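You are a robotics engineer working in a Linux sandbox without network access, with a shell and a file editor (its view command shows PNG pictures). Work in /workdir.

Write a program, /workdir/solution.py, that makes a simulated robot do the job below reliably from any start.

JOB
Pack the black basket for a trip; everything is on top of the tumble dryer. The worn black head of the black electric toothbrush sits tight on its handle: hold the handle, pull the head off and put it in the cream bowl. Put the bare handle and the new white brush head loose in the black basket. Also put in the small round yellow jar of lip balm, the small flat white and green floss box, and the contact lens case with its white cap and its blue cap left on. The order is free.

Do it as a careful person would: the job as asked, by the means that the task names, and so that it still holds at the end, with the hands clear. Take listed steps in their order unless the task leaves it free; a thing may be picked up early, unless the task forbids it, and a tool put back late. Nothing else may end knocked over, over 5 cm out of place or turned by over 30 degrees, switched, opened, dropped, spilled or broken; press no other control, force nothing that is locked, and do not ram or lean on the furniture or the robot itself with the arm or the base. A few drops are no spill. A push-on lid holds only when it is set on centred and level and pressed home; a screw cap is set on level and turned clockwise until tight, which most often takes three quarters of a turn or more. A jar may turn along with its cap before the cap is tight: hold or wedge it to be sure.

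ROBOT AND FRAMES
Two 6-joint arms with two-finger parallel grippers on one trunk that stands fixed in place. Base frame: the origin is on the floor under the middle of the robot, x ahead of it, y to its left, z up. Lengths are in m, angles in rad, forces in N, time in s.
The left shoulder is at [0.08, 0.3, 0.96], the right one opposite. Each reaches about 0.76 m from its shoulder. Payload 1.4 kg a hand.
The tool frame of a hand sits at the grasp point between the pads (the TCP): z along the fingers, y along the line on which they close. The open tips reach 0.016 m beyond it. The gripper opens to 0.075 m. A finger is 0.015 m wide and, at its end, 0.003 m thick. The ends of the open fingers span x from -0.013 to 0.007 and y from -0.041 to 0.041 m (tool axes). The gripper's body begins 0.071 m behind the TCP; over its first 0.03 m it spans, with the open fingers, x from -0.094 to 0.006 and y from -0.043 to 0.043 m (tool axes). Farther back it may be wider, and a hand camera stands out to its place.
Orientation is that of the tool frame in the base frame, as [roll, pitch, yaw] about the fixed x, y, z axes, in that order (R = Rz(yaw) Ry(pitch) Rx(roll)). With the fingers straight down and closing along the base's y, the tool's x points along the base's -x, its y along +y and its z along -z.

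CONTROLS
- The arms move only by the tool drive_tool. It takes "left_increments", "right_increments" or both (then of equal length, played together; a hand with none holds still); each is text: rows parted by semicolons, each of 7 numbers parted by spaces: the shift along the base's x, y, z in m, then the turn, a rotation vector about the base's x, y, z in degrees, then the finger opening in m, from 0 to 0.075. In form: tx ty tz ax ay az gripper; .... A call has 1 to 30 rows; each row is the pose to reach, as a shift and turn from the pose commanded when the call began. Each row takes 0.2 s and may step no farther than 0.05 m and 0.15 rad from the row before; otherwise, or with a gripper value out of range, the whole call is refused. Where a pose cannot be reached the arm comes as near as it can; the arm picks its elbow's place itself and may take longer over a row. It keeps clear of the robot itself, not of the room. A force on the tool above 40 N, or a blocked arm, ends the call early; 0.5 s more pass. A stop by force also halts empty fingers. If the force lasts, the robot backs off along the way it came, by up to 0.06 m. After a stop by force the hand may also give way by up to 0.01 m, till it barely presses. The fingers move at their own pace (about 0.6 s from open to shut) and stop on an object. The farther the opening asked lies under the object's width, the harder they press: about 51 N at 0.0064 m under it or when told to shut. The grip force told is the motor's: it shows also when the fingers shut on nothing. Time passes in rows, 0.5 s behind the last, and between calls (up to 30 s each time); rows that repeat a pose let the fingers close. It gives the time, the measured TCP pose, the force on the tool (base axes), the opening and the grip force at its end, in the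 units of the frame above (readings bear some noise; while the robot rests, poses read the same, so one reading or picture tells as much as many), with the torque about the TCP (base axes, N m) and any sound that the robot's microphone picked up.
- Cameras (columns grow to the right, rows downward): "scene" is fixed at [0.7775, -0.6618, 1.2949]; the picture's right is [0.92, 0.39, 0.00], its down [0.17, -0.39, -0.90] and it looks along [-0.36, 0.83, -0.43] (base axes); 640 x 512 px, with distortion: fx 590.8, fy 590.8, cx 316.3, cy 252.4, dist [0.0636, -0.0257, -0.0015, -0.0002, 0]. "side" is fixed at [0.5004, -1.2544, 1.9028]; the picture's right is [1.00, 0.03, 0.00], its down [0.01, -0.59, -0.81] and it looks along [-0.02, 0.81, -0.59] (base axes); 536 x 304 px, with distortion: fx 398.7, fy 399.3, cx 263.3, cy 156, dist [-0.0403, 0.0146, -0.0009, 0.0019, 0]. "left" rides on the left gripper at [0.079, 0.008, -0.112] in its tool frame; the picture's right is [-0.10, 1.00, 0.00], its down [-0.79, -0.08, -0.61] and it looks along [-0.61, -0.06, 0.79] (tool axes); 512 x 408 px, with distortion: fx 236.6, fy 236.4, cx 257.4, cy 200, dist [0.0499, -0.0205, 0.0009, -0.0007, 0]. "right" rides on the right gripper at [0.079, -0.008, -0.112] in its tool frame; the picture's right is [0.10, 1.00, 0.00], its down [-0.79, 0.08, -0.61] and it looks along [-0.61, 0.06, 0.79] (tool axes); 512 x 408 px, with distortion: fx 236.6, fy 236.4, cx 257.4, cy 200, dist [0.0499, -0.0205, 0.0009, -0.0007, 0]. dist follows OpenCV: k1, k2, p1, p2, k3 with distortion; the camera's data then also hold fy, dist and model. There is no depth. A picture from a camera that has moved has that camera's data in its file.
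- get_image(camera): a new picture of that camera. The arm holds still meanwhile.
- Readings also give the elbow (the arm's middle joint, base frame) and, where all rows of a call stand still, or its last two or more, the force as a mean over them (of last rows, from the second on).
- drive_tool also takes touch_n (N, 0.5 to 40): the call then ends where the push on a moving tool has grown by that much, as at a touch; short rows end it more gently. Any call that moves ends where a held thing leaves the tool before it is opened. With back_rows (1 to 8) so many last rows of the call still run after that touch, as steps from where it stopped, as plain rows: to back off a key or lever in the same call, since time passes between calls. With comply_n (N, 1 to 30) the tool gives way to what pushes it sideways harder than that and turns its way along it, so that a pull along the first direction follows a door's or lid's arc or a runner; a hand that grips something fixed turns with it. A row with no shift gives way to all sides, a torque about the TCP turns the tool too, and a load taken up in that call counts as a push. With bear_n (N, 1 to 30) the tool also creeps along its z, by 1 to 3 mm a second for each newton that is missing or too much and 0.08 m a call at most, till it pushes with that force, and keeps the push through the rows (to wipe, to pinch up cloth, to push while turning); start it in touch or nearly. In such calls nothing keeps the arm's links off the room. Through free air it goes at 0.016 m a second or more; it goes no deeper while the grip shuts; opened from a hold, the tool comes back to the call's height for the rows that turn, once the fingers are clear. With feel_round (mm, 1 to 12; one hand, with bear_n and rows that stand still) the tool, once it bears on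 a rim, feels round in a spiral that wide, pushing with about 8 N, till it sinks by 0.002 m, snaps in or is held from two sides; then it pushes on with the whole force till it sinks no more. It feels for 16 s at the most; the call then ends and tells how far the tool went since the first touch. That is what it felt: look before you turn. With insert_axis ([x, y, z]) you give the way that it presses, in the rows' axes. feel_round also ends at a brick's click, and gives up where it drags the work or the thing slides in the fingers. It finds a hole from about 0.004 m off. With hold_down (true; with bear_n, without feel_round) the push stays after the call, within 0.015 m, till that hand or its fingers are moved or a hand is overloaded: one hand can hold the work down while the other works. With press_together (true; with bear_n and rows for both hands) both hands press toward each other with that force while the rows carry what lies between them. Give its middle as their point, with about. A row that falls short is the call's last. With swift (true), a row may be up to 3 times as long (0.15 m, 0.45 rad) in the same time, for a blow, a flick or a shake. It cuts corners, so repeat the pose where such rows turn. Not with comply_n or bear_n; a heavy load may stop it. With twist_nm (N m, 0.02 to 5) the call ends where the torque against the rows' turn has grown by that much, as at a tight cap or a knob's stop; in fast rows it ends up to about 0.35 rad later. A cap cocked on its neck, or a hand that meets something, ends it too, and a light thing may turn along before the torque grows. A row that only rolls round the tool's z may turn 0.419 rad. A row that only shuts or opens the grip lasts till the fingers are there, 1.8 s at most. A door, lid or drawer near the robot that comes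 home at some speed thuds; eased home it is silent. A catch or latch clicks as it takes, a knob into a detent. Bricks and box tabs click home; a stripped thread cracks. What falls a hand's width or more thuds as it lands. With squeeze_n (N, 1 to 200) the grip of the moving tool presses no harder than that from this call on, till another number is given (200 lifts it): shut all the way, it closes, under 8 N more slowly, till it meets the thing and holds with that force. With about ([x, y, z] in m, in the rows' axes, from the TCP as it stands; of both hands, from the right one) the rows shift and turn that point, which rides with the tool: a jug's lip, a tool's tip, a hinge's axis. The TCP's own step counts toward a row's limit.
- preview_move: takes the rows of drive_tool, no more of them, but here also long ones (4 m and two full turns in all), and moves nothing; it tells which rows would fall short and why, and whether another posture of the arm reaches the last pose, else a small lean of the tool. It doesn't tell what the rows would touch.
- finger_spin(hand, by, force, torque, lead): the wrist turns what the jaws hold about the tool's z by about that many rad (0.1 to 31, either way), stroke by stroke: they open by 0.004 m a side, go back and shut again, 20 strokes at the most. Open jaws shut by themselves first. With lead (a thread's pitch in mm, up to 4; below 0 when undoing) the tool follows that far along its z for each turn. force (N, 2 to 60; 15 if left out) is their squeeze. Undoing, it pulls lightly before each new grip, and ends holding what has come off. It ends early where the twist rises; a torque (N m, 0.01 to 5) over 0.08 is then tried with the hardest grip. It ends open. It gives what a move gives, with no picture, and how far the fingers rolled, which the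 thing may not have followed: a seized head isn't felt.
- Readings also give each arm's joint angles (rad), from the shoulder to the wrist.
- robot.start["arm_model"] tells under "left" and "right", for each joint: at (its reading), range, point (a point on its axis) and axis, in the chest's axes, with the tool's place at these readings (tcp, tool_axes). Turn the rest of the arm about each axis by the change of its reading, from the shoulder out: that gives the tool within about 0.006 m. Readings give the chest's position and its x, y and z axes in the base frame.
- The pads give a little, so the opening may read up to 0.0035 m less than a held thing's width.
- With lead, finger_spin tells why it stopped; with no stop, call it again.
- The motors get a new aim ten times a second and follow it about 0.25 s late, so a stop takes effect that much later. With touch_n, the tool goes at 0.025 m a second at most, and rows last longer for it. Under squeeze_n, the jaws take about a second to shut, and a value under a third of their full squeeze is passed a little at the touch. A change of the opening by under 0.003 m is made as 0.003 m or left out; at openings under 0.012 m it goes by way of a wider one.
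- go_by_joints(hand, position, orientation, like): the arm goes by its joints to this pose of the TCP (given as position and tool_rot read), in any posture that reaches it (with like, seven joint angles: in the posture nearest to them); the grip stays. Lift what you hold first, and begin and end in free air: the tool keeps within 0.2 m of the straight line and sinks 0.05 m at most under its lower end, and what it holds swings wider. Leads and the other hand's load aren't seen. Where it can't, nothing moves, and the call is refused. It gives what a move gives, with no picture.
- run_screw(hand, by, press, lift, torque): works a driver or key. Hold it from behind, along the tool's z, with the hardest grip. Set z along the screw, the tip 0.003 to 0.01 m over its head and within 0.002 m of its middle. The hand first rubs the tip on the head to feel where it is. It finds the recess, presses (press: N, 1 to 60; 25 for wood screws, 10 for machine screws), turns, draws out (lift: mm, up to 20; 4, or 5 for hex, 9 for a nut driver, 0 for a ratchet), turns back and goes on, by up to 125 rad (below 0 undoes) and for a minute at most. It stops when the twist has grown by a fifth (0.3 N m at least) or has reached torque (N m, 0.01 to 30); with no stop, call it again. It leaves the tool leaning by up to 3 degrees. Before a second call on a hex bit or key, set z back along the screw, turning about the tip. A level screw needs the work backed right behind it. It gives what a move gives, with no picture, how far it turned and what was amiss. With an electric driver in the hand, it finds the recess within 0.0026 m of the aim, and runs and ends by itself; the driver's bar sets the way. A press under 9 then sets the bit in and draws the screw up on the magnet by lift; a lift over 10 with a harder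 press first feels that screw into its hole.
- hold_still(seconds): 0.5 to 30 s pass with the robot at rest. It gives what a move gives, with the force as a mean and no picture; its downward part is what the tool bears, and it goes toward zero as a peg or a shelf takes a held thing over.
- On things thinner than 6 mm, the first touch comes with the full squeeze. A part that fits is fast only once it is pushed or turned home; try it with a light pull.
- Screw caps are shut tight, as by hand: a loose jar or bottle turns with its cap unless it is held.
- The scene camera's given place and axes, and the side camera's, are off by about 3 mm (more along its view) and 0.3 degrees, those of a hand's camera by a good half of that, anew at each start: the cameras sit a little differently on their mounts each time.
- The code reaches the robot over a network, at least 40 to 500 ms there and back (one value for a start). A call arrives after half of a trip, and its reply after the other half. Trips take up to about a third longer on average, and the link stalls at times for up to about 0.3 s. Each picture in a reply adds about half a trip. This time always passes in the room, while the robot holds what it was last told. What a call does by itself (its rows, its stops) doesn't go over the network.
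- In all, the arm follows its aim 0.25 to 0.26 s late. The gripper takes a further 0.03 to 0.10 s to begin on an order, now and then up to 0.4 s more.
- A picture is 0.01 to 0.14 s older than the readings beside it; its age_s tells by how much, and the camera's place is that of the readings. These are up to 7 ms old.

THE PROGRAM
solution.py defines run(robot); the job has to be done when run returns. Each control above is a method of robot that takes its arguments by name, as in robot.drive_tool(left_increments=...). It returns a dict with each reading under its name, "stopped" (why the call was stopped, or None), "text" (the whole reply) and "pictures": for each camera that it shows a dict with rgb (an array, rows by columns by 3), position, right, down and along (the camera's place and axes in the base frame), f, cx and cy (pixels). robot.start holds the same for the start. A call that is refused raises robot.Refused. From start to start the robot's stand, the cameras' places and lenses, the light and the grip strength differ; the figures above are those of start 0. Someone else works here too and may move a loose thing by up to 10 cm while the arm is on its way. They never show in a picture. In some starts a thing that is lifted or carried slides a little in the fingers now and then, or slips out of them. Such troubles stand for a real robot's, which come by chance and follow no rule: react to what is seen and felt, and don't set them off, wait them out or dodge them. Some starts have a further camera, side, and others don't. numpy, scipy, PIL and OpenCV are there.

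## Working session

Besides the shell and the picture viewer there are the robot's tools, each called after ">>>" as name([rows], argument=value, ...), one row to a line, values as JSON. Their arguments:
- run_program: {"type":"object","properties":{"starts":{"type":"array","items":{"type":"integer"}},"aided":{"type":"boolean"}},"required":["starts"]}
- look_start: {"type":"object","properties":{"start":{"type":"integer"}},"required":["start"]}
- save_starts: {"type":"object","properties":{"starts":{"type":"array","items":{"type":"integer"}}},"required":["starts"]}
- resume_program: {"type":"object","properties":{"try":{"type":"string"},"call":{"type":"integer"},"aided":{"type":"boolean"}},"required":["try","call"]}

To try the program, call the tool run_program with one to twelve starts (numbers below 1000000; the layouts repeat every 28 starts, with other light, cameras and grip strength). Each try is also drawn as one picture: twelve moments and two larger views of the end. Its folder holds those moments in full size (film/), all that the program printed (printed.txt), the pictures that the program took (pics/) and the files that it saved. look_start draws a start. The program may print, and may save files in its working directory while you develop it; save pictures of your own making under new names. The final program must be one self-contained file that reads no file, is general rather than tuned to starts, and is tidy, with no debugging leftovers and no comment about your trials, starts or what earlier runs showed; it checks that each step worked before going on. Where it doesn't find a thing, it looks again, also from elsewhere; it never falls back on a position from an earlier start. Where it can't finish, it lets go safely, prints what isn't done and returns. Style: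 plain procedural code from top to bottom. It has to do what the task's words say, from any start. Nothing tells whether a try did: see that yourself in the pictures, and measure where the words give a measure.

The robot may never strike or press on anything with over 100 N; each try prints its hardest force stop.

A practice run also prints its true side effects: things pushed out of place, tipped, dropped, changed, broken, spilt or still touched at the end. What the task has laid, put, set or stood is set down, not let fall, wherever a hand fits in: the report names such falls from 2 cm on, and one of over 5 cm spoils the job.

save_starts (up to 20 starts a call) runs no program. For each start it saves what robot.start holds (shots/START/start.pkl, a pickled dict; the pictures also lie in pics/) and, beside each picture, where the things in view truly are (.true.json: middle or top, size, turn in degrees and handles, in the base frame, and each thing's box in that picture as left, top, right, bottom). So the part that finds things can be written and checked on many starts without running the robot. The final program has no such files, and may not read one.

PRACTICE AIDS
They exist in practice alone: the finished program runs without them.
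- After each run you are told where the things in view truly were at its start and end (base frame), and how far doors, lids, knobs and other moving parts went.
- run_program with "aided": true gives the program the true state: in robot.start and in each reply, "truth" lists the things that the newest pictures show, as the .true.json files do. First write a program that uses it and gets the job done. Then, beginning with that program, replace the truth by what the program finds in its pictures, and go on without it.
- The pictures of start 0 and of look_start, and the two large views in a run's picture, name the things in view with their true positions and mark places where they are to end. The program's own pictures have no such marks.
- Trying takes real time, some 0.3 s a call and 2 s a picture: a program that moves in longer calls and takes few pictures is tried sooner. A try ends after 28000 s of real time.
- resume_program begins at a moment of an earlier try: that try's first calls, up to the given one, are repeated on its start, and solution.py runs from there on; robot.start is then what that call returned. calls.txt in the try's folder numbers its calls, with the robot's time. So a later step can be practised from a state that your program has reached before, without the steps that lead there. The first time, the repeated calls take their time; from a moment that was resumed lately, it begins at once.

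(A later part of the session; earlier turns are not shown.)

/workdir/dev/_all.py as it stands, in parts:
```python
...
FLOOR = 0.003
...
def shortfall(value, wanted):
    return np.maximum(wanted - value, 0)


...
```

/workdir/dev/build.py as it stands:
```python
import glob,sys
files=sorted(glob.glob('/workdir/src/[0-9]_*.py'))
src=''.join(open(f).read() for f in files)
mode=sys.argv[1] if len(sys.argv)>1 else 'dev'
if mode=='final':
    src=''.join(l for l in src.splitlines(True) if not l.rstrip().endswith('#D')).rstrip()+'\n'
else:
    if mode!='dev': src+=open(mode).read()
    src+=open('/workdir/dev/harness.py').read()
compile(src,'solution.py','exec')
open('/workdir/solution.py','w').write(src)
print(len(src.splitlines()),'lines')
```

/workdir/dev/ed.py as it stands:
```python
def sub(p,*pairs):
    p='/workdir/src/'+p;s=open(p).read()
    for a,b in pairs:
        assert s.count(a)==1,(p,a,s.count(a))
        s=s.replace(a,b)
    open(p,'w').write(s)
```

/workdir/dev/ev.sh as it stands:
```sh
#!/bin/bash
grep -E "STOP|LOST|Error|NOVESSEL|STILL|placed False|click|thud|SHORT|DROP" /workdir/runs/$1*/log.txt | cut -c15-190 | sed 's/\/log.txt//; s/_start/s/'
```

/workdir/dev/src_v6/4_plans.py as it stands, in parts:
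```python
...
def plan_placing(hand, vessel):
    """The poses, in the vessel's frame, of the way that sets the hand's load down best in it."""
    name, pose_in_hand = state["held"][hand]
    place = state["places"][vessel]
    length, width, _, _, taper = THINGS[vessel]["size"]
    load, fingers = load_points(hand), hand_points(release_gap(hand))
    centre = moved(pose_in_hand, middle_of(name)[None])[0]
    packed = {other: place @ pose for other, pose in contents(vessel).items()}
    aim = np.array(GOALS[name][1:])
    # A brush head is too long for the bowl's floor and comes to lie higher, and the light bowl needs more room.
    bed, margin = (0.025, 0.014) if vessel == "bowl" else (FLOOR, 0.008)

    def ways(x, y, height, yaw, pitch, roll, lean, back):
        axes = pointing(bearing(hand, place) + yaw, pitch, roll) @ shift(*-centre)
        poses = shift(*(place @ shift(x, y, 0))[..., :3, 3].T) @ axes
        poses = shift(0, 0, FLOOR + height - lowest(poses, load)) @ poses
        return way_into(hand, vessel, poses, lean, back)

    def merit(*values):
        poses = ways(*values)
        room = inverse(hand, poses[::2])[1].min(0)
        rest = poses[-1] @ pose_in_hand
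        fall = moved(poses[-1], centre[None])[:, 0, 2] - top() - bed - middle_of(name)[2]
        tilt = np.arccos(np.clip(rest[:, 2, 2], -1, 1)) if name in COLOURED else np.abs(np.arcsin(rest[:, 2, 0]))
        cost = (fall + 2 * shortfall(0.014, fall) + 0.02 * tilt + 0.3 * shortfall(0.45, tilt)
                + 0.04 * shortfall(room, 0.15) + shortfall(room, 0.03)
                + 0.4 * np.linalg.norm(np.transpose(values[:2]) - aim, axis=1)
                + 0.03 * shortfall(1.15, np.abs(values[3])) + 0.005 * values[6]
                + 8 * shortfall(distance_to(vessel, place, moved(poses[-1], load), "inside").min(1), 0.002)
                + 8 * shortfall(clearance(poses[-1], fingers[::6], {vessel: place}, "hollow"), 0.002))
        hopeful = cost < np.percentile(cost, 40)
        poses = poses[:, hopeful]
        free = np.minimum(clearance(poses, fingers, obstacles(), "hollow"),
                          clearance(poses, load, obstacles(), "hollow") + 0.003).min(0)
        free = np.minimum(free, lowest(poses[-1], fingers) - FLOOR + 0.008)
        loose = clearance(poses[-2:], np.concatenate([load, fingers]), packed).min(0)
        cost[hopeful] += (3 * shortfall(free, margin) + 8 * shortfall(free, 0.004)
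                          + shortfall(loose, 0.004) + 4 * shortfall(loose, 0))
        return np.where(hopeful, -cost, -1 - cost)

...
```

```bash
cd /workdir/dev; cat t13.py; python - <<'EOF'
from ed import sub
sub('4_plans.py',
("""    # A brush head is too long for the bowl's floor and comes to lie higher, and the light bowl needs more room.
    bed, margin = (0.025, 0.014) if vessel == "bowl" else (FLOOR, 0.008)
""","""    # A brush head is too long for the bowl's floor, so it goes in one end first; the light bowl needs more room.
    bed, margin, slope = (0.025, 0.014, 0.25) if vessel == "bowl" else (FLOOR, 0.008, 0)
"""),
("""        cost = (fall + 2 * shortfall(0.014, fall) + 0.02 * tilt + 0.3 * shortfall(0.45, tilt)
""","""        cost = (fall + 2 * shortfall(0.014, fall)
                + 0.02 * tilt + 0.3 * shortfall(0.45, tilt) + 0.15 * shortfall(tilt, slope)
"""))
EOF
python t13.py 024_start4 024_start50 024_start51 024_start53 022
```

```text
from lib import *
np.set_printoptions(suppress=True,linewidth=160,precision=3)
DEG=S.DEG
S.log=lambda *a:print('   ',*[np.round(x,3) if isinstance(x,(float,np.ndarray)) else x for x in a[3:]],end=' ')
for run in sys.argv[1:]:
    d=glob.glob(f'/workdir/runs/{run}*')[0]
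    st,L=pickle.load(open(d+'/log.pkl','rb'))
    i=int([l for l in open(d+'/log.txt') if 'plan worn' in l][0].split()[0][1:])
    S.state.clear();S.state.update(L[i][3]);S.state['reading']=L[i-1][2]
    h=[k for k,v in S.state['held'].items() if v[0]=='worn head'][0]
    print(run,end='');B=S.state['places']['bowl'];w=B@S.plan_placing(h,'bowl');P=w[-1]@S.state['held'][h][1]
    f=S.hand_points(S.release_gap(h));ld=S.load_points(h)
    print('tilt %.0f centre z %.3f fing %.3f load %.3f room %.2f'%(np.arcsin(P[2,0])/DEG,P[2,3]+.006-S.top(),S.clearance(w,f,{'bowl':B},'hollow').min(),S.clearance(w,ld,{'bowl':B},'hollow').min(),S.inverse(h,w)[1].min()))
024_start4    [ 0.002 -0.001  0.026] [-23.  45.   1.   2.] 0.012 tilt 14 centre z 0.045 fing 0.013 load 0.004 room 0.19
024_start50    [-0.007  0.002  0.018] [-29.  23.   8.   1.] 0.013 tilt -26 centre z 0.045 fing 0.017 load 0.009 room 0.15
024_start51    [-0.001  0.004  0.021] [-64.  11.  19.   3.] 0.035 tilt -21 centre z 0.046 fing 0.009 load 0.006 room 0.15
024_start53    [-0.009  0.002  0.019] [-6. 26. -1.  5.] 0.035 tilt -24 centre z 0.045 fing 0.016 load 0.009 room 0.16
022    [ 0.003 -0.001  0.024] [-44.  45.   0.   3.] 0.013 tilt 17 centre z 0.045 fing 0.014 load 0.005 room 0.52
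```

```bash
cd /workdir/dev; python t13.py 024_start49 024_start46 024_start47 024_start48 022_start3{0,1,2,8,9} 020_start3{2,3,4,5} 020_start27; python build.py
```

```text
024_start49    [-0.001 -0.001  0.024] [ 65.  16. -30.   7.] 0.024 tilt -15 centre z 0.046 fing 0.007 load 0.003 room 0.15
024_start46    [ 0.002 -0.001  0.026] [-23.  45.   1.   2.] 0.012 tilt 14 centre z 0.045 fing 0.013 load 0.004 room 0.19
024_start47    [0.004 0.001 0.022] [17. 45. -3.  5.] 0.008 tilt 19 centre z 0.045 fing 0.014 load 0.005 room 0.80
024_start48    [0.003 0.001 0.025] [12. 45.  1.  3.] 0.01 tilt 16 centre z 0.045 fing 0.014 load 0.004 room 0.69
022_start30    [-0.002  0.003  0.021] [-61.  10.  20.   2.] 0.034 tilt -20 centre z 0.046 fing 0.008 load 0.005 room 0.21
022_start31    [ 0.002 -0.001  0.026] [-26.  45.   0.   0.] 0.008 tilt 14 centre z 0.045 fing 0.016 load 0.004 room 0.17
022_start32    [0.003 0.003 0.02 ] [50. 45. -6.  3.] 0.014 tilt 21 centre z 0.044 fing 0.013 load 0.006 room 0.51
022_start38    [ 0.005 -0.001  0.022] [-15.  45.   2.  15.] 0.017 tilt 20 centre z 0.045 fing 0.012 load 0.006 room 0.81
022_start39    [-0.002 -0.01   0.018] [ 64.   9. -17.   5.] 0.018 tilt -25 centre z 0.046 fing 0.010 load 0.007 room 0.15
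020_start32    [ 0.004 -0.003  0.021] [-30.  45.  -1.   5.] 0.013 tilt 20 centre z 0.044 fing 0.013 load 0.006 room 0.60
020_start33    [ 0.003 -0.001  0.023] [-27.  45.  -0.   5.] 0.003 tilt 17 centre z 0.044 fing 0.014 load 0.004 room 0.56
020_start34    [0.002 0.    0.026] [10. 45. -3.  0.] 0.0 tilt 14 centre z 0.045 fing 0.015 load 0.004 room 0.19
020_start35    [ 0.003 -0.     0.024] [-17.  45.   1.   1.] 0.011 tilt 17 centre z 0.045 fing 0.016 load 0.005 room 0.70
020_start27    [-0.001  0.006  0.02 ] [-66.   9.  18.   2.] 0.034 tilt -23 centre z 0.046 fing 0.010 load 0.006 room 0.16
1712 lines
```

>>> run_program(starts=[52,49,54,55,56,57,58,59,60,61], aided=true)

```text
start 52: the program ran to its end; ended at 336 s after 234 calls; force stops 0; side effects: none; picture: runs/025_start52/film.png
truly, at the start (base frame, m): electric toothbrush middle [0.556, 0.12, 0.866], turned -90.0 degrees; black brush basket top [0.53, -0.02, 0.853], turned 0.0 degrees; lip balm jar middle [0.59, -0.13, 0.863], turned -90.0 degrees; sealed floss box middle [0.52, 0.22, 0.858], turned -90.0 degrees; contact lens case middle [0.5, -0.14, 0.856], turned 0.0 degrees; new brush head middle [0.569, -0.231, 0.856], turned 0.0 degrees; tumble dryer start button middle [0.354, -0.235, 0.76], slid to -0.0 (shut 0.0, open 0.002); tumble dryer water tank middle [0.428, 0.208, 0.768], slid to 0.0 (shut 0.0, open 0.2); washing machine start button middle [0.374, 0.395, 0.76], slid to -0.0 (shut 0.0, open 0.002); white lens case cap middle [0.484, -0.14, 0.86], turned 0.0 degrees; worn brush head middle [0.439, 0.12, 0.865], turned -90.0 degrees; blue lens case cap middle [0.516, -0.14, 0.86], turned 0.0 degrees; tumble dryer power button middle [0.354, -0.13, 0.76],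 slid to -0.0 (shut 0.0, open 0.002); washing machine power button middle [0.374, 0.5, 0.76], slid to -0.0 (shut 0.0, open 0.002); lather bowl middle [0.65, 0.22, 0.873], turned -90.0 degrees; blue hand towel middle [0.631, 0.485, 0.858], its own corners [[0.478, 0.384, 0.855], [0.778, 0.384, 0.854], [0.779, 0.392, 0.863], [0.481, 0.393, 0.864]], 58% lying open
truly, at the end (base frame, m): electric toothbrush middle [0.539, -0.034, 0.884], turned 89.0 degrees; black brush basket top [0.53, -0.02, 0.853], turned 0.0 degrees; lip balm jar middle [0.572, 0.001, 0.867], turned -68.0 degrees; sealed floss box middle [0.503, -0.032, 0.862], turned -176.0 degrees; new brush head middle [0.508, -0.009, 0.876], turned 17.0 degrees; tumble dryer start button middle [0.354, -0.235, 0.76], slid to -0.0 (shut 0.0, open 0.002); tumble dryer power button middle [0.354, -0.13, 0.76], slid to -0.0 (shut 0.0, open 0.002); blue hand towel middle [0.631, 0.485, 0.858], its own corners [[0.478, 0.384, 0.855], [0.778, 0.384, 0.854], [0.779, 0.392, 0.863], [0.481, 0.393, 0.864]], 58% lying open; lather bowl middle [0.649, 0.217, 0.873], turned -79.0 degrees; washing machine program dial middle [0.366, 0.655, 0.776], turned to 0.0 degrees (shut 0.0, open 315.0); worn brush head middle [0.669, 0.201, 0.885], turned 97.0 degrees; tumble dryer program dial middle [0.346, 0.025, 0.776], turned to 0.0 degrees (shut 0.0, open 315.0); black brush basket middle [0.53, -0.02, 0.895], turned 0.0 degrees; blue lens case cap middle [0.538, 0.002, 0.864], turned 104.0 degrees
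truly, parts that move: tumble dryer start button slides from 0 (shut) to 2 (open) mm: -0 at the start, -0 to -0 on the way, -0 at the end; tumble dryer water tank slides from 0 (shut) to 200 (open) mm: 0 at the start, 0 to 0 on the way, 0 at the end; washing machine start button slides from 0 (shut) to 2 (open) mm: -0 at the start, -0 to -0 on the way, -0 at the end; tumble dryer power button slides from 0 (shut) to 2 (open) mm: -0 at the start, -0 to -0 on the way, -0 at the end; washing machine power button slides from 0 (shut) to 2 (open) mm: -0 at the start, -0 to -0 on the way, -0 at the end; tumble dryer program dial turns from 0 (shut) to 315 (open) degrees: 0 at the start, 0 to 0 on the way, 0 at the end; washing machine program dial turns from 0 (shut) to 315 (open) degrees: 0 at the start, 0 to 0 on the way, 0 at the end; toothbrush power button slides from 0 (shut) to 3 (open) mm: -0 at the start, -0 to -0 on the way, -0 at the end

start 49: the program ran to its end; ended at 440 s after 236 calls; force stops 0; side effects: none; picture: runs/025_start49/film.png
truly, at the start (base frame, m): electric toothbrush middle [0.556, 0.12, 0.866], turned -90.0 degrees; black brush basket top [0.53, -0.02, 0.853], turned 0.0 degrees; lip balm jar middle [0.59, -0.13, 0.863], turned -90.0 degrees; sealed floss box middle [0.52, 0.22, 0.858], turned -90.0 degrees; contact lens case middle [0.5, -0.14, 0.856], turned 0.0 degrees; new brush head middle [0.569, -0.231, 0.856], turned 0.0 degrees; tumble dryer start button middle [0.354, -0.235, 0.76], slid to -0.0 (shut 0.0, open 0.002); tumble dryer water tank middle [0.428, 0.208, 0.768], slid to 0.0 (shut 0.0, open 0.2); washing machine start button middle [0.374, 0.395, 0.76], slid to -0.0 (shut 0.0, open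 0.002); white lens case cap middle [0.484, -0.14, 0.86], turned 0.0 degrees; worn brush head middle [0.439, 0.12, 0.865], turned -90.0 degrees; blue lens case cap middle [0.516, -0.14, 0.86], turned 0.0 degrees; tumble dryer power button middle [0.354, -0.13, 0.76], slid to -0.0 (shut 0.0, open 0.002); washing machine power button middle [0.374, 0.5, 0.76], slid to -0.0 (shut 0.0, open 0.002); lather bowl middle [0.65, 0.22, 0.873], turned -90.0 degrees; blue hand towel middle [0.631, 0.485, 0.858], its own corners [[0.478, 0.384, 0.855], [0.778, 0.384, 0.854], [0.779, 0.392, 0.863], [0.481, 0.393, 0.864]], 58% lying open
truly, at the end (base frame, m): electric toothbrush middle [0.534, -0.034, 0.888], turned -70.0 degrees; black brush basket top [0.53, -0.02, 0.853], turned 0.0 degrees; lip balm jar middle [0.563, -0.006, 0.867], turned -47.0 degrees; sealed floss box middle [0.514, -0.031, 0.862], turned -177.0 degrees; new brush head middle [0.507, 0.006, 0.861], turned -96.0 degrees; tumble dryer start button middle [0.354, -0.235, 0.76], slid to -0.0 (shut 0.0, open 0.002); tumble dryer water tank middle [0.428, 0.208, 0.768], slid to 0.0 (shut 0.0, open 0.2); tumble dryer power button middle [0.354, -0.13, 0.76], slid to -0.0 (shut 0.0, open 0.002); blue hand towel middle [0.631, 0.485, 0.858], its own corners [[0.478, 0.384, 0.855], [0.778, 0.384, 0.854], [0.779, 0.392, 0.863], [0.481, 0.393, 0.864]], 58% lying open; lather bowl middle [0.65, 0.22, 0.873], turned -90.0 degrees; worn brush head middle [0.663, 0.23, 0.883], turned 107.0 degrees; tumble dryer program dial middle [0.346, 0.025, 0.776], turned to 0.0 degrees (shut 0.0, open 315.0); blue lens case cap middle [0.488, -0.011, 0.88], turned 85.0 degrees; black brush basket middle [0.53, -0.02, 0.895],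 turned 0.0 degrees
truly, parts that move: tumble dryer start button slides from 0 (shut) to 2 (open) mm: -0 at the start, -0 to -0 on the way, -0 at the end; tumble dryer water tank slides from 0 (shut) to 200 (open) mm: 0 at the start, 0 to 0 on the way, 0 at the end; washing machine start button slides from 0 (shut) to 2 (open) mm: -0 at the start, -0 to -0 on the way, -0 at the end; tumble dryer power button slides from 0 (shut) to 2 (open) mm: -0 at the start, -0 to -0 on the way, -0 at the end; washing machine power button slides from 0 (shut) to 2 (open) mm: -0 at the start, -0 to -0 on the way, -0 at the end; tumble dryer program dial turns from 0 (shut) to 315 (open) degrees: 0 at the start, 0 to 0 on the way, 0 at the end; toothbrush power button slides from 0 (shut) to 3 (open) mm: -0 at the start, -0 to -0 on the way, -0 at the end; tumble dryer door turns from 0 (shut) to 130 (open) degrees: 0 at the start, 0 to 0 on the way, 0 at the end

start 54: the program ran to its end; ended at 391 s after 225 calls; force stops 0; side effects: none; picture: runs/025_start54/film.png
truly, at the start (base frame, m): electric toothbrush middle [0.506, 0.17, 0.866], turned -90.0 degrees; black brush basket top [0.48, 0.03, 0.853], turned 0.0 degrees; lip balm jar middle [0.54, -0.08, 0.863], turned -90.0 degrees; sealed floss box middle [0.47, 0.27, 0.858], turned -90.0 degrees; contact lens case middle [0.45, -0.09, 0.856], turned 0.0 degrees; new brush head middle [0.519, -0.181, 0.856], turned 0.0 degrees; tumble dryer water tank middle [0.378, 0.258, 0.768], slid to 0.0 (shut 0.0, open 0.2); worn brush head middle [0.389, 0.17, 0.865], turned -90.0 degrees; lather bowl middle [0.6, 0.27, 0.873], turned -90.0 degrees; washing machine start button middle [0.324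, 0.445, 0.76], slid to -0.0 (shut 0.0, open 0.002); white lens case cap middle [0.434, -0.09, 0.86], turned 0.0 degrees; blue lens case cap middle [0.466, -0.09, 0.86], turned 0.0 degrees; tumble dryer program dial middle [0.296, 0.075, 0.776], turned to 0.0 degrees (shut 0.0, open 315.0); black brush basket middle [0.48, 0.03, 0.895], turned 0.0 degrees; blue hand towel middle [0.581, 0.535, 0.858], its own corners [[0.428, 0.434, 0.855], [0.728, 0.434, 0.854], [0.729, 0.442, 0.863], [0.431, 0.443, 0.864]], 58% lying open; tooth mug middle [0.7, -0.15, 0.898], turned -90.0 degrees
truly, at the end (base frame, m): electric toothbrush middle [0.487, 0.019, 0.884], turned 86.0 degrees; black brush basket top [0.48, 0.029, 0.853], turned 0.0 degrees; sealed floss box middle [0.446, 0.022, 0.862], turned -179.0 degrees; new brush head middle [0.462, 0.04, 0.876], turned 4.0 degrees; tumble dryer water tank middle [0.378, 0.258, 0.768], slid to 0.0 (shut 0.0, open 0.2); tumble dryer start button middle [0.304, -0.185, 0.76], slid to -0.0 (shut 0.0, open 0.002); lather bowl middle [0.6, 0.27, 0.873], turned -90.0 degrees; worn brush head middle [0.61, 0.276, 0.882], turned 93.0 degrees; blue hand towel middle [0.581, 0.535, 0.858], its own corners [[0.428, 0.434, 0.855], [0.728, 0.434, 0.854], [0.729, 0.442, 0.863], [0.431, 0.443, 0.864]], 58% lying open; tumble dryer power button middle [0.304, -0.08, 0.76], slid to -0.0 (shut 0.0, open 0.002); tumble dryer program dial middle [0.296, 0.075, 0.776], turned to 0.0 degrees (shut 0.0, open 315.0); black brush basket middle [0.48, 0.029, 0.895], turned 0.0 degrees; washing machine program dial middle [0.316, 0.705, 0.776], turned to 0.0 degrees (shut 0.0, open 315.0); white lens case cap middle [0.492, 0.013, 0.864], turned 88.0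 degrees; laundry pod middle [0.499, 0.73, 0.863], turned -86.0 degrees; tooth mug middle [0.7, -0.15, 0.898], turned -90.0 degrees
truly, parts that move: tumble dryer water tank slides from 0 (shut) to 200 (open) mm: 0 at the start, 0 to 0 on the way, 0 at the end; washing machine start button slides from 0 (shut) to 2 (open) mm: -0 at the start, -0 to -0 on the way, -0 at the end; tumble dryer program dial turns from 0 (shut) to 315 (open) degrees: 0 at the start, 0 to 0 on the way, 0 at the end; washing machine program dial turns from 0 (shut) to 315 (open) degrees: 0 at the start, 0 to 0 on the way, 0 at the end; toothbrush power button slides from 0 (shut) to 3 (open) mm: -0 at the start, -0 to -0 on the way, -0 at the end; tumble dryer door turns from 0 (shut) to 130 (open) degrees: 0 at the start, 0 to 0 on the way, 0 at the end; tumble dryer start button slides from 0 (shut) to 2 (open) mm: -0 at the start, -0 to -0 on the way, -0 at the end; tumble dryer power button slides from 0 (shut) to 2 (open) mm: -0 at the start, -0 to -0 on the way, -0 at the end

start 55: the program ran to its end; ended at 304 s after 220 calls; force stops 0; side effects: none; picture: runs/025_start55/film.png
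truly, at the start (base frame, m): electric toothbrush middle [0.506, 0.22, 0.866], turned -90.0 degrees; black brush basket top [0.48, 0.08, 0.853], turned 0.0 degrees; lip balm jar middle [0.54, -0.03, 0.863], turned -90.0 degrees; sealed floss box middle [0.47, 0.32, 0.858], turned -90.0 degrees; contact lens case middle [0.45, -0.04, 0.856], turned 0.0 degrees; new brush head middle [0.519, -0.131, 0.856], turned 0.0 degrees; worn brush head middle [0.389, 0.22, 0.865], turned -90.0 degrees; tumble dryer water tank middle [0.378, 0.308, 0.768], slid to 0.0 (shut 0.0, open 0.2); lather bowl middle [0.6, 0.32, 0.873], turned -90.0 degrees; tumble dryer start button middle [0.304, -0.135, 0.76], slid to -0.0 (shut 0.0, open 0.002); tumble dryer program dial middle [0.296, 0.125, 0.776], turned to 0.0 degrees (shut 0.0, open 315.0); black brush basket middle [0.48, 0.08, 0.895], turned 0.0 degrees; white lens case cap middle [0.434, -0.04, 0.86], turned 0.0 degrees; blue lens case cap middle [0.466, -0.04, 0.86], turned 0.0 degrees; blue hand towel middle [0.581, 0.585, 0.858], its own corners [[0.428, 0.484, 0.855], [0.728, 0.484, 0.854], [0.729, 0.492, 0.863], [0.431, 0.493, 0.864]], 58% lying open; tooth mug middle [0.7, -0.1, 0.898], turned -90.0 degrees
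truly, at the end (base frame, m): electric toothbrush middle [0.484, 0.071, 0.884], turned -102.0 degrees; black brush basket top [0.48, 0.08, 0.853], turned 0.0 degrees; lip balm jar middle [0.521, 0.098, 0.867], turned -97.0 degrees; sealed floss box middle [0.445, 0.071, 0.862], turned 178.0 degrees; new brush head middle [0.449, 0.112, 0.869], turned 143.0 degrees; tumble dryer water tank middle [0.378, 0.308, 0.768], slid to 0.0 (shut 0.0, open 0.2); worn brush head middle [0.596, 0.323, 0.882], turned -4.0 degrees; lather bowl middle [0.599, 0.32, 0.873], turned -90.0 degrees; blue lens case cap middle [0.484, 0.098, 0.864], turned 87.0 degrees; tumble dryer program dial middle [0.296, 0.125, 0.776], turned to 0.0 degrees (shut 0.0, open 315.0); black brush basket middle [0.48, 0.08, 0.895], turned 0.0 degrees; tumble dryer start button middle [0.304, -0.135, 0.76], slid to -0.0 (shut 0.0, open 0.002); white lens case cap middle [0.482, 0.066, 0.864], turned 87.0 degrees; blue hand towel middle [0.581, 0.585, 0.858], its own corners [[0.428, 0.484, 0.855], [0.728, 0.484, 0.854], [0.729, 0.492, 0.863], [0.431, 0.493, 0.864]], 58% lying open
truly, parts that move: tumble dryer water tank slides from 0 (shut) to 200 (open) mm: 0 at the start, 0 to 0 on the way, 0 at the end; tumble dryer start button slides from 0 (shut) to 2 (open) mm: -0 at the start, -0 to -0 on the way, -0 at the end; tumble dryer program dial turns from 0 (shut) to 315 (open) degrees: 0 at the start, 0 to 0 on the way, 0 at the end; tumble dryer power button slides from 0 (shut) to 2 (open) mm: -0 at the start, -0 to -0 on the way, -0 at the end; toothbrush power button slides from 0 (shut) to 3 (open) mm: -0 at the start, -0 to -0 on the way, -0 at the end; tumble dryer door turns from 0 (shut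) to 130 (open) degrees: 0 at the start, 0 to 0 on the way, 0 at the end; washing machine program dial turns from 0 (shut) to 315 (open) degrees: 0 at the start, 0 to 0 on the way, 0 at the end

start 56: the program ran to its end; ended at 300 s after 218 calls; force stops 0; side effects: none; picture: runs/025_start56/film.png
truly, at the start (base frame, m): electric toothbrush middle [0.556, 0.12, 0.866], turned -90.0 degrees; black brush basket top [0.53, -0.02, 0.853], turned 0.0 degrees; lip balm jar middle [0.59, -0.13, 0.863], turned -90.0 degrees; sealed floss box middle [0.52, 0.22, 0.858], turned -90.0 degrees; contact lens case middle [0.5, -0.14, 0.856], turned 0.0 degrees; new brush head middle [0.569, -0.231, 0.856], turned 0.0 degrees; tumble dryer start button middle [0.354, -0.235, 0.76], slid to -0.0 (shut 0.0, open 0.002); tumble dryer water tank middle [0.428, 0.208, 0.768], slid to 0.0 (shut 0.0, open 0.2); washing machine start button middle [0.374, 0.395, 0.76], slid to -0.0 (shut 0.0, open 0.002); white lens case cap middle [0.484, -0.14, 0.86], turned 0.0 degrees; worn brush head middle [0.439, 0.12, 0.865], turned -90.0 degrees; blue lens case cap middle [0.516, -0.14, 0.86], turned 0.0 degrees; tumble dryer power button middle [0.354, -0.13, 0.76], slid to -0.0 (shut 0.0, open 0.002); washing machine power button middle [0.374, 0.5, 0.76], slid to -0.0 (shut 0.0, open 0.002); lather bowl middle [0.65, 0.22, 0.873], turned -90.0 degrees; blue hand towel middle [0.631, 0.485, 0.858], its own corners [[0.478, 0.384, 0.855], [0.778, 0.384, 0.854], [0.779, 0.392, 0.863], [0.481, 0.393, 0.864]], 58% lying open
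truly, at the end (base frame, m): electric toothbrush middle [0.529, -0.025, 0.884], turned 74.0 degrees; black brush basket top [0.53, -0.02, 0.853], turned 0.0 degrees; lip balm jar middle [0.577, -0.005, 0.867], turned -69.0 degrees; sealed floss box middle [0.508, -0.03, 0.862], turned -171.0 degrees; new brush head middle [0.487, 0.011, 0.862], turned -90.0 degrees; tumble dryer start button middle [0.354, -0.235, 0.76], slid to -0.0 (shut 0.0, open 0.002); tumble dryer power button middle [0.354, -0.13, 0.76], slid to -0.0 (shut 0.0, open 0.002); blue hand towel middle [0.631, 0.485, 0.858], its own corners [[0.478, 0.384, 0.855], [0.778, 0.384, 0.854], [0.779, 0.392, 0.863], [0.481, 0.393, 0.864]], 58% lying open; lather bowl middle [0.65, 0.22, 0.873], turned -90.0 degrees; worn brush head middle [0.662, 0.216, 0.882], turned 148.0 degrees; black brush basket middle [0.53, -0.02, 0.895], turned 0.0 degrees; blue lens case cap middle [0.543, 0.004, 0.864], turned 96.0 degrees
truly, parts that move: tumble dryer start button slides from 0 (shut) to 2 (open) mm: -0 at the start, -0 to -0 on the way, -0 at the end; tumble dryer water tank slides from 0 (shut) to 200 (open) mm: 0 at the start, 0 to 0 on the way, 0 at the end; washing machine start button slides from 0 (shut) to 2 (open) mm: -0 at the start, -0 to -0 on the way, -0 at the end; tumble dryer power button slides from 0 (shut) to 2 (open) mm: -0 at the start, -0 to -0 on the way, -0 at the end; washing machine power button slides from 0 (shut) to 2 (open) mm: -0 at the start, -0 to -0 on the way, -0 at the end; tumble dryer program dial turns from 0 (shut) to 315 (open) degrees: 0 at the start, 0 to 0 on the way, 0 at the end; toothbrush power button slides from 0 (shut) to 3 (open) mm: 0.7 at the start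, -0 to 0.7 on the way, -0 at the end; washing machine program dial turns from 0 (shut) to 315 (open) degrees: 0 at the start, 0 to 0 on the way, 0 at the end

start 57: the program ran to its end; ended at 312 s after 219 calls; force stops 0; side effects: none; picture: runs/025_start57/film.png
truly, at the start (base frame, m): electric toothbrush middle [0.506, 0.22, 0.866], turned -90.0 degrees; black brush basket top [0.48, 0.08, 0.853], turned 0.0 degrees; lip balm jar middle [0.54, -0.03, 0.863], turned -90.0 degrees; sealed floss box middle [0.47, 0.32, 0.858], turned -90.0 degrees; contact lens case middle [0.45, -0.04, 0.856], turned 0.0 degrees; new brush head middle [0.519, -0.131, 0.856], turned 0.0 degrees; worn brush head middle [0.389, 0.22, 0.865], turned -90.0 degrees; tumble dryer water tank middle [0.378, 0.308, 0.768], slid to 0.0 (shut 0.0, open 0.2); lather bowl middle [0.6, 0.32, 0.873], turned -90.0 degrees; tumble dryer program dial middle [0.296, 0.125, 0.776], turned to 0.0 degrees (shut 0.0, open 315.0); black brush basket middle [0.48, 0.08, 0.895], turned 0.0 degrees; washing machine start button middle [0.324, 0.495, 0.76], slid to -0.0 (shut 0.0, open 0.002); white lens case cap middle [0.434, -0.04, 0.86], turned 0.0 degrees; blue lens case cap middle [0.466, -0.04, 0.86], turned 0.0 degrees; blue hand towel middle [0.581, 0.585, 0.858], its own corners [[0.428, 0.484, 0.855], [0.728, 0.484, 0.854], [0.729, 0.492, 0.863], [0.431, 0.493, 0.864]], 58% lying open; tooth mug middle [0.7, -0.1, 0.898], turned -90.0 degrees
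truly, at the end (base frame, m): electric toothbrush middle [0.469, 0.092, 0.889], turned 104.0 degrees; black brush basket top [0.48, 0.08, 0.853], turned 0.0 degrees; lip balm jar middle [0.526, 0.09, 0.867], turned -80.0 degrees; sealed floss box middle [0.447, 0.069, 0.862], turned -179.0 degrees; new brush head middle [0.452, 0.108, 0.87], turned -75.0 degrees; tumble dryer water tank middle [0.378, 0.308, 0.768], slid to 0.0 (shut 0.0, open 0.2); worn brush head middle [0.592, 0.322, 0.881], turned -1.0 degrees; lather bowl middle [0.6, 0.32, 0.873], turned -90.0 degrees; tumble dryer start button middle [0.304, -0.135, 0.76], slid to -0.0 (shut 0.0, open 0.002); tumble dryer program dial middle [0.296, 0.125, 0.776], turned to 0.0 degrees (shut 0.0, open 315.0); blue lens case cap middle [0.494, 0.098, 0.864], turned 87.0 degrees; black brush basket middle [0.48, 0.08, 0.895], turned 0.0 degrees; blue hand towel middle [0.581, 0.585, 0.858], its own corners [[0.428, 0.484, 0.855], [0.728, 0.484, 0.854], [0.729, 0.492, 0.863], [0.431, 0.493, 0.864]], 58% lying open; white lens case cap middle [0.492, 0.066, 0.864], turned 87.0 degrees
truly, parts that move: tumble dryer water tank slides from 0 (shut) to 200 (open) mm: 0 at the start, 0 to 0 on the way, 0 at the end; tumble dryer program dial turns from 0 (shut) to 315 (open) degrees: 0 at the start, 0 to 0 on the way, 0 at the end; washing machine start button slides from 0 (shut) to 2 (open) mm: -0 at the start, -0 to -0 on the way, -0 at the end; tumble dryer power button slides from 0 (shut) to 2 (open) mm: -0 at the start, -0 to -0 on the way, -0 at the end; toothbrush power button slides from 0 (shut) to 3 (open) mm: -0 at the start, -0 to -0 on the way, -0 at the end; tumble dryer start button slides from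 0 (shut) to 2 (open) mm: -0 at the start, -0 to -0 on the way, -0 at the end

start 58: the program ran to its end; ended at 305 s after 220 calls; force stops 0; side effects: none; picture: runs/025_start58/film.png
truly, at the start (base frame, m): electric toothbrush middle [0.506, 0.17, 0.866], turned -90.0 degrees; black brush basket top [0.48, 0.03, 0.853], turned 0.0 degrees; lip balm jar middle [0.54, -0.08, 0.863], turned -90.0 degrees; sealed floss box middle [0.47, 0.27, 0.858], turned -90.0 degrees; contact lens case middle [0.45, -0.09, 0.856], turned 0.0 degrees; new brush head middle [0.519, -0.181, 0.856], turned 0.0 degrees; tumble dryer water tank middle [0.378, 0.258, 0.768], slid to 0.0 (shut 0.0, open 0.2); worn brush head middle [0.389, 0.17, 0.865], turned -90.0 degrees; washing machine start button middle [0.324, 0.445, 0.76], slid to -0.0 (shut 0.0, open 0.002); lather bowl middle [0.6, 0.27, 0.873], turned -90.0 degrees; white lens case cap middle [0.434, -0.09, 0.86], turned 0.0 degrees; blue lens case cap middle [0.466, -0.09, 0.86], turned 0.0 degrees; tumble dryer program dial middle [0.296, 0.075, 0.776], turned to 0.0 degrees (shut 0.0, open 315.0); black brush basket middle [0.48, 0.03, 0.895], turned 0.0 degrees; blue hand towel middle [0.581, 0.535, 0.858], its own corners [[0.428, 0.434, 0.855], [0.728, 0.434, 0.854], [0.729, 0.442, 0.863], [0.431, 0.443, 0.864]], 58% lying open; tooth mug middle [0.7, -0.15, 0.898], turned -90.0 degrees
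truly, at the end (base frame, m): electric toothbrush middle [0.476, 0.016, 0.884], turned 82.0 degrees; black brush basket top [0.478, 0.029, 0.853], turned 0.0 degrees; lip balm jar middle [0.526, 0.044, 0.867], turned -82.0 degrees; sealed floss box middle [0.443, 0.02, 0.862], turned -176.0 degrees; new brush head middle [0.456, 0.053, 0.872], turned -87.0 degrees; tumble dryer water tank middle [0.378, 0.258, 0.768], slid to 0.0 (shut 0.0, open 0.2); tumble dryer start button middle [0.304, -0.185, 0.76], slid to -0.0 (shut 0.0, open 0.002); lather bowl middle [0.6, 0.27, 0.873], turned -90.0 degrees; worn brush head middle [0.606, 0.267, 0.881], turned 96.0 degrees; blue hand towel middle [0.581, 0.535, 0.858], its own corners [[0.428, 0.434, 0.855], [0.728, 0.434, 0.854], [0.729, 0.442, 0.863], [0.431, 0.443, 0.864]], 58% lying open; tumble dryer program dial middle [0.296, 0.075, 0.776], turned to 0.0 degrees (shut 0.0, open 315.0); blue lens case cap middle [0.49, 0.05, 0.864], turned 84.0 degrees; tumble dryer power button middle [0.304, -0.08, 0.76], slid to -0.0 (shut 0.0, open 0.002); black brush basket middle [0.478, 0.029, 0.895], turned 0.0 degrees; white lens case cap middle [0.487, 0.018, 0.864], turned 84.0 degrees; washing machine program dial middle [0.316, 0.705, 0.776], turned to 0.0 degrees (shut 0.0, open 315.0)
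truly, parts that move: tumble dryer water tank slides from 0 (shut) to 200 (open) mm: 0 at the start, 0 to 0 on the way, 0 at the end; washing machine start button slides from 0 (shut) to 2 (open) mm: -0 at the start, -0 to -0 on the way, -0 at the end; tumble dryer program dial turns from 0 (shut) to 315 (open) degrees: 0 at the start, 0 to 0 on the way, 0 at the end; washing machine program dial turns from 0 (shut) to 315 (open) degrees: 0 at the start, 0 to 0 on the way, 0 at the end; toothbrush power button slides from 0 (shut) to 3 (open) mm: -0 at the start, -0 to -0 on the way, -0 at the end; tumble dryer start button slides from 0 (shut) to 2 (open) mm: -0 at the start, -0 to -0 on the way, -0 at the end; tumble dryer power button slides from 0 (shut) to 2 (open) mm: -0 at the start, -0 to -0 on the way, -0 at the end

start 59: the program ran to its end; ended at 380 s after 218 calls; force stops 0; side effects: none; picture: runs/025_start59/film.png
truly, at the start (base frame, m): electric toothbrush middle [0.555, 0.12, 0.866], turned -90.0 degrees; black brush basket top [0.53, -0.02, 0.853], turned 0.0 degrees; lip balm jar middle [0.59, -0.13, 0.863], turned -90.0 degrees; sealed floss box middle [0.52, 0.22, 0.858], turned -90.0 degrees; contact lens case middle [0.5, -0.14, 0.856], turned 0.0 degrees; new brush head middle [0.569, -0.231, 0.856], turned 0.0 degrees; tumble dryer start button middle [0.354, -0.235, 0.76], slid to -0.0 (shut 0.0, open 0.002); tumble dryer water tank middle [0.428, 0.208, 0.768], slid to 0.0 (shut 0.0, open 0.2); washing machine start button middle [0.374, 0.395, 0.76], slid to -0.0 (shut 0.0, open 0.002); white lens case cap middle [0.484, -0.14, 0.86], turned 0.0 degrees; worn brush head middle [0.439, 0.12, 0.865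], turned -90.0 degrees; blue lens case cap middle [0.516, -0.14, 0.86], turned 0.0 degrees; tumble dryer power button middle [0.354, -0.13, 0.76], slid to -0.0 (shut 0.0, open 0.002); washing machine power button middle [0.374, 0.5, 0.76], slid to -0.0 (shut 0.0, open 0.002); lather bowl middle [0.65, 0.22, 0.873], turned -90.0 degrees; blue hand towel middle [0.631, 0.485, 0.858], its own corners [[0.478, 0.384, 0.855], [0.778, 0.384, 0.854], [0.779, 0.392, 0.863], [0.481, 0.393, 0.864]], 58% lying open
truly, at the end (base frame, m): electric toothbrush middle [0.538, -0.009, 0.899], turned 83.0 degrees; black brush basket top [0.53, -0.02, 0.853], turned 0.0 degrees; lip balm jar middle [0.586, -0.015, 0.867], turned -70.0 degrees; sealed floss box middle [0.524, -0.03, 0.862], turned -177.0 degrees; new brush head middle [0.488, -0.014, 0.878], turned 109.0 degrees; tumble dryer start button middle [0.354, -0.235, 0.76], slid to -0.0 (shut 0.0, open 0.002); tumble dryer water tank middle [0.428, 0.208, 0.768], slid to 0.0 (shut 0.0, open 0.2); tumble dryer power button middle [0.354, -0.13, 0.76], slid to -0.0 (shut 0.0, open 0.002); blue hand towel middle [0.631, 0.485, 0.858], its own corners [[0.478, 0.384, 0.855], [0.778, 0.384, 0.854], [0.779, 0.392, 0.863], [0.481, 0.393, 0.864]], 58% lying open; lather bowl middle [0.65, 0.22, 0.873], turned -90.0 degrees; worn brush head middle [0.658, 0.218, 0.881], turned 108.0 degrees; washing machine program dial middle [0.366, 0.655, 0.776], turned to 0.0 degrees (shut 0.0, open 315.0); white lens case cap middle [0.514, -0.043, 0.881], turned 87.0 degrees; tumble dryer program dial middle [0.346, 0.025, 0.776], turned to 0.0 degrees (shut 0.0, open 315.0); black brush basket middle [0.53, -0.02, 0.895], turned 0.0 degrees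; blue lens case cap middle [0.516, -0.011, 0.881], turned 87.0 degrees
truly, parts that move: tumble dryer start button slides from 0 (shut) to 2 (open) mm: -0 at the start, -0 to -0 on the way, -0 at the end; tumble dryer water tank slides from 0 (shut) to 200 (open) mm: 0 at the start, 0 to 0 on the way, 0 at the end; washing machine start button slides from 0 (shut) to 2 (open) mm: -0 at the start, -0 to -0 on the way, -0 at the end; tumble dryer power button slides from 0 (shut) to 2 (open) mm: -0 at the start, -0 to -0 on the way, -0 at the end; washing machine power button slides from 0 (shut) to 2 (open) mm: -0 at the start, -0 to -0 on the way, -0 at the end; tumble dryer program dial turns from 0 (shut) to 315 (open) degrees: 0 at the start, 0 to 0 on the way, 0 at the end; washing machine program dial turns from 0 (shut) to 315 (open) degrees: 0 at the start, 0 to 0 on the way, 0 at the end; toothbrush power button slides from 0 (shut) to 3 (open) mm: -0 at the start, -0 to 0.3 on the way, -0 at the end

start 60: the program ran to its end; ended at 324 s after 234 calls; force stops 0; side effects: none; picture: runs/025_start60/film.png
truly, at the start (base frame, m): electric toothbrush middle [0.506, 0.22, 0.866], turned -90.0 degrees; black brush basket top [0.48, 0.08, 0.853], turned 0.0 degrees; lip balm jar middle [0.54, -0.03, 0.863], turned -90.0 degrees; sealed floss box middle [0.47, 0.32, 0.858], turned -90.0 degrees; contact lens case middle [0.45, -0.04, 0.856], turned 0.0 degrees; new brush head middle [0.519, -0.131, 0.856], turned 0.0 degrees; worn brush head middle [0.389, 0.22, 0.865], turned -90.0 degrees; tumble dryer water tank middle [0.378, 0.308, 0.768], slid to 0.0 (shut 0.0, open 0.2); lather bowl middle [0.6, 0.32, 0.873],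 turned -90.0 degrees; tumble dryer program dial middle [0.296, 0.125, 0.776], turned to 0.0 degrees (shut 0.0, open 315.0); black brush basket middle [0.48, 0.08, 0.895], turned 0.0 degrees; washing machine start button middle [0.324, 0.495, 0.76], slid to -0.0 (shut 0.0, open 0.002); white lens case cap middle [0.434, -0.04, 0.86], turned 0.0 degrees; blue lens case cap middle [0.466, -0.04, 0.86], turned 0.0 degrees; blue hand towel middle [0.581, 0.585, 0.858], its own corners [[0.428, 0.484, 0.855], [0.728, 0.484, 0.854], [0.729, 0.492, 0.863], [0.431, 0.493, 0.864]], 58% lying open; tooth mug middle [0.7, -0.1, 0.898], turned -90.0 degrees
truly, at the end (base frame, m): electric toothbrush middle [0.467, 0.107, 0.882], turned 92.0 degrees; black brush basket top [0.477, 0.08, 0.853], turned 0.0 degrees; lip balm jar middle [0.532, 0.086, 0.867], turned -89.0 degrees; sealed floss box middle [0.446, 0.069, 0.862], turned -174.0 degrees; new brush head middle [0.448, 0.082, 0.877], turned -87.0 degrees; tumble dryer water tank middle [0.378, 0.308, 0.768], slid to 0.0 (shut 0.0, open 0.2); worn brush head middle [0.594, 0.322, 0.882], turned -39.0 degrees; lather bowl middle [0.6, 0.32, 0.873], turned -90.0 degrees; tumble dryer start button middle [0.304, -0.135, 0.76], slid to -0.0 (shut 0.0, open 0.002); tumble dryer program dial middle [0.296, 0.125, 0.776], turned to 0.0 degrees (shut 0.0, open 315.0); black brush basket middle [0.477, 0.08, 0.895], turned 0.0 degrees; blue lens case cap middle [0.493, 0.099, 0.864], turned 87.0 degrees; white lens case cap middle [0.492, 0.067, 0.864], turned 87.0 degrees; blue hand towel middle [0.581, 0.585, 0.858], its own corners [[0.428, 0.484, 0.855], [0.728, 0.484, 0.854], [0.729, 0.492, 0.863], [0.431, 0.493, 0.864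]], 58% lying open
truly, parts that move: tumble dryer water tank slides from 0 (shut) to 200 (open) mm: 0 at the start, 0 to 0 on the way, 0 at the end; tumble dryer program dial turns from 0 (shut) to 315 (open) degrees: 0 at the start, 0 to 0 on the way, 0 at the end; washing machine start button slides from 0 (shut) to 2 (open) mm: -0 at the start, -0 to -0 on the way, -0 at the end; tumble dryer power button slides from 0 (shut) to 2 (open) mm: -0 at the start, -0 to -0 on the way, -0 at the end; toothbrush power button slides from 0 (shut) to 3 (open) mm: -0 at the start, -0 to -0 on the way, -0 at the end; tumble dryer start button slides from 0 (shut) to 2 (open) mm: -0 at the start, -0 to -0 on the way, -0 at the end

start 61: the program ran to its end; ended at 299 s after 219 calls; force stops 0; side effects: none; picture: runs/025_start61/film.png
truly, at the start (base frame, m): electric toothbrush middle [0.506, 0.17, 0.866], turned -90.0 degrees; black brush basket top [0.48, 0.03, 0.853], turned 0.0 degrees; lip balm jar middle [0.54, -0.08, 0.863], turned -90.0 degrees; sealed floss box middle [0.47, 0.27, 0.858], turned -90.0 degrees; contact lens case middle [0.45, -0.09, 0.856], turned 0.0 degrees; new brush head middle [0.519, -0.181, 0.856], turned 0.0 degrees; tumble dryer water tank middle [0.378, 0.258, 0.768], slid to 0.0 (shut 0.0, open 0.2); worn brush head middle [0.389, 0.17, 0.865], turned -90.0 degrees; washing machine start button middle [0.324, 0.445, 0.76], slid to -0.0 (shut 0.0, open 0.002); lather bowl middle [0.6, 0.27, 0.873], turned -90.0 degrees; white lens case cap middle [0.434, -0.09, 0.86], turned 0.0 degrees; blue lens case cap middle [0.466, -0.09, 0.86], turned 0.0 degrees; tumble dryer program dial middle [0.296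, 0.075, 0.776], turned to 0.0 degrees (shut 0.0, open 315.0); black brush basket middle [0.48, 0.03, 0.895], turned 0.0 degrees; blue hand towel middle [0.581, 0.535, 0.858], its own corners [[0.428, 0.434, 0.855], [0.728, 0.434, 0.854], [0.729, 0.442, 0.863], [0.431, 0.443, 0.864]], 58% lying open; tooth mug middle [0.7, -0.15, 0.898], turned -90.0 degrees
truly, at the end (base frame, m): electric toothbrush middle [0.485, 0.021, 0.884], turned 77.0 degrees; black brush basket top [0.48, 0.03, 0.853], turned 0.0 degrees; lip balm jar middle [0.52, 0.05, 0.867], turned -84.0 degrees; sealed floss box middle [0.447, 0.023, 0.862], turned -178.0 degrees; new brush head middle [0.461, 0.062, 0.862], turned -91.0 degrees; tumble dryer water tank middle [0.378, 0.258, 0.768], slid to 0.0 (shut 0.0, open 0.2); tumble dryer start button middle [0.304, -0.185, 0.76], slid to -0.0 (shut 0.0, open 0.002); lather bowl middle [0.6, 0.27, 0.873], turned -90.0 degrees; worn brush head middle [0.608, 0.266, 0.88], turned 167.0 degrees; blue hand towel middle [0.581, 0.535, 0.858], its own corners [[0.428, 0.434, 0.855], [0.728, 0.434, 0.854], [0.729, 0.442, 0.863], [0.431, 0.443, 0.864]], 58% lying open; tumble dryer power button middle [0.304, -0.08, 0.76], slid to -0.0 (shut 0.0, open 0.002); tumble dryer program dial middle [0.296, 0.075, 0.776], turned to 0.0 degrees (shut 0.0, open 315.0); blue lens case cap middle [0.483, 0.042, 0.864], turned 92.0 degrees; black brush basket middle [0.48, 0.03, 0.895], turned 0.0 degrees; white lens case cap middle [0.485, 0.01, 0.864], turned 92.0 degrees; washing machine program dial middle [0.316, 0.705, 0.776], turned to 0.0 degrees (shut 0.0, open 315.0)
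truly, parts that move: tumble dryer water tank slides from 0 (shut) to 200 (open) mm: 0 at the start, 0 to 0 on the way, 0 at the end; washing machine start button slides from 0 (shut) to 2 (open) mm: -0 at the start, -0 to -0 on the way, -0 at the end; tumble dryer program dial turns from 0 (shut) to 315 (open) degrees: 0 at the start, 0 to 0 on the way, 0 at the end; washing machine program dial turns from 0 (shut) to 315 (open) degrees: 0 at the start, 0 to 0 on the way, 0 at the end; toothbrush power button slides from 0 (shut) to 3 (open) mm: -0 at the start, -0 to -0 on the way, -0 at the end; tumble dryer door turns from 0 (shut) to 130 (open) degrees: 0 at the start, 0 to 0 on the way, 0 at the end; tumble dryer start button slides from 0 (shut) to 2 (open) mm: -0 at the start, -0 to -0 on the way, -0 at the end; tumble dryer power button slides from 0 (shut) to 2 (open) mm: -0 at the start, -0 to -0 on the way, -0 at the end
```

```bash
cd /workdir/dev; bash ev.sh 025; cat ../runs/025_*/printed.txt
```

```text
025s49:[163 t305] STOP row 10 (left hand): the held thing left the tool; the commanded 
025s49:[164 t310] LOST worn head <0.519,0.243,0.940|-96,16,13>
025s52:[170 t247] placed False <0.010,-0.008,0.054|-72,17,32> miss [-0.0086,0.0024,-0.0097] [-12.6, 2.6, 0.4] 0.0232
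025s52:[191 t269] STOP row 7 (right hand): the held thing left the tool; the commanded 
025s52:[191 t269] HEARD heard: thud
025s52:[192 t273] LOST handle <0.489,0.166,0.976|50,49,-15>
025s60:[122 t168] STOP row 5 (left hand): the held thing left the tool; the commanded p
025s60:[122 t168] HEARD heard: click
025s60:[123 t172] LOST toothbrush <0.461,0.214,0.932|-1,34,-0>
```

```bash
cd /workdir; for d in runs/0*; do if [ -f $d/log.txt ] && ! grep -q "INJECT\|_drop\|def _sabot" $d/solution.py; then grep -H "left the tool\|LOST" $d/log.txt | cut -c6-120; fi; done; cat dev/drops.py dev/drops2.py; grep -l "left the tool" runs/023*/calls.txt
```

```text
011_start11/log.txt:[48 t84] STOP row 4 (right hand): the held thing left the tool; the commanded 
011_start11/log.txt:[49 t88] LOST lip balm <0.543,-0.078,0.926|74,31,2>
011_start9/log.txt:[51 t80] STOP row 5 (right hand): the held thing left the tool; the commanded 
011_start9/log.txt:[52 t86] LOST lip balm <0.533,-0.198,0.951|97,28,-4>
014_start19/log.txt:[192 t282] STOP row 5 (right hand): the held thing left the tool; the commanded 
014_start19/log.txt:[193 t286] LOST handle <0.391,-0.100,0.952|124,22,1>
024_start48/log.txt:[191 t342] STOP row 6 (right hand): the held thing left the tool; the commanded 
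024_start48/log.txt:[192 t348] LOST handle <0.455,0.208,0.958|40,47,17>
024_start52/log.txt:[179 t284] STOP row 1 (right hand): the held thing left the tool; the commanded 
025_start49/log.txt:[163 t305] STOP row 10 (left hand): the held thing left the tool; the commanded 
025_start49/log.txt:[164 t310] LOST worn head <0.519,0.243,0.940|-96,16,13>
025_start52/log.txt:[191 t269] STOP row 7 (right hand): the held thing left the tool; the commanded 
025_start52/log.txt:[192 t273] LOST handle <0.489,0.166,0.976|50,49,-15>
025_start60/log.txt:[122 t168] STOP row 5 (left hand): the held thing left the tool; the commanded p
025_start60/log.txt:[123 t172] LOST toothbrush <0.461,0.214,0.932|-1,34,-0>


_follow = follow
_drops = {}
def follow(hand, path, step=ROW_STEP, **options):
    if hand in state["held"]:
        name = state["held"][hand][0]
        rng = np.random.default_rng(int(state["reading"]["time"] * 1000))
        path = np.array(path)
        high = np.nonzero(lowest(path, load_points(hand)) > rng.uniform(0.03, 0.06))[0]
        if _drops.get(name, 0) < 1 and len(high) and lowest(tool_pose(hand), load_points(hand)) < 0.03:
            _drops[name] = _drops.get(name, 0) + 1
            k = min(high[0] + rng.integers(0, 4), len(path) - 1)
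            _follow(hand, path[:k + 1], step)
            log("DROP", name, tool_pose(hand))
            set_gap(hand, finger_gap(hand) + 0.012)
            set_gap(hand, 0)
            return False
    return _follow(hand, path, step, **options)


_follow = follow
_drops = dict.fromkeys(("floss", "lip balm", "lens case", "new head", "toothbrush"), 1)
def follow(hand, path, step=ROW_STEP, **options):
    if hand in state["held"]:
        name = state["held"][hand][0]
        rng = np.random.default_rng(int(state["reading"]["time"] * 1000))
        path = np.array(path)
        high = np.nonzero(lowest(path, load_points(hand)) > rng.uniform(0.03, 0.06))[0]
        if _drops.get(name, 0) < 1 and len(high) and lowest(tool_pose(hand), load_points(hand)) < 0.03:
            _drops[name] = _drops.get(name, 0) + 1
            k = min(high[0] + rng.integers(0, 4), len(path) - 1)
            _follow(hand, path[:k + 1], step)
            log("DROP", name, tool_pose(hand))
            set_gap(hand, finger_gap(hand) + 0.012)
            set_gap(hand, 0)
            return False
    return _follow(hand, path, step, **options)
```

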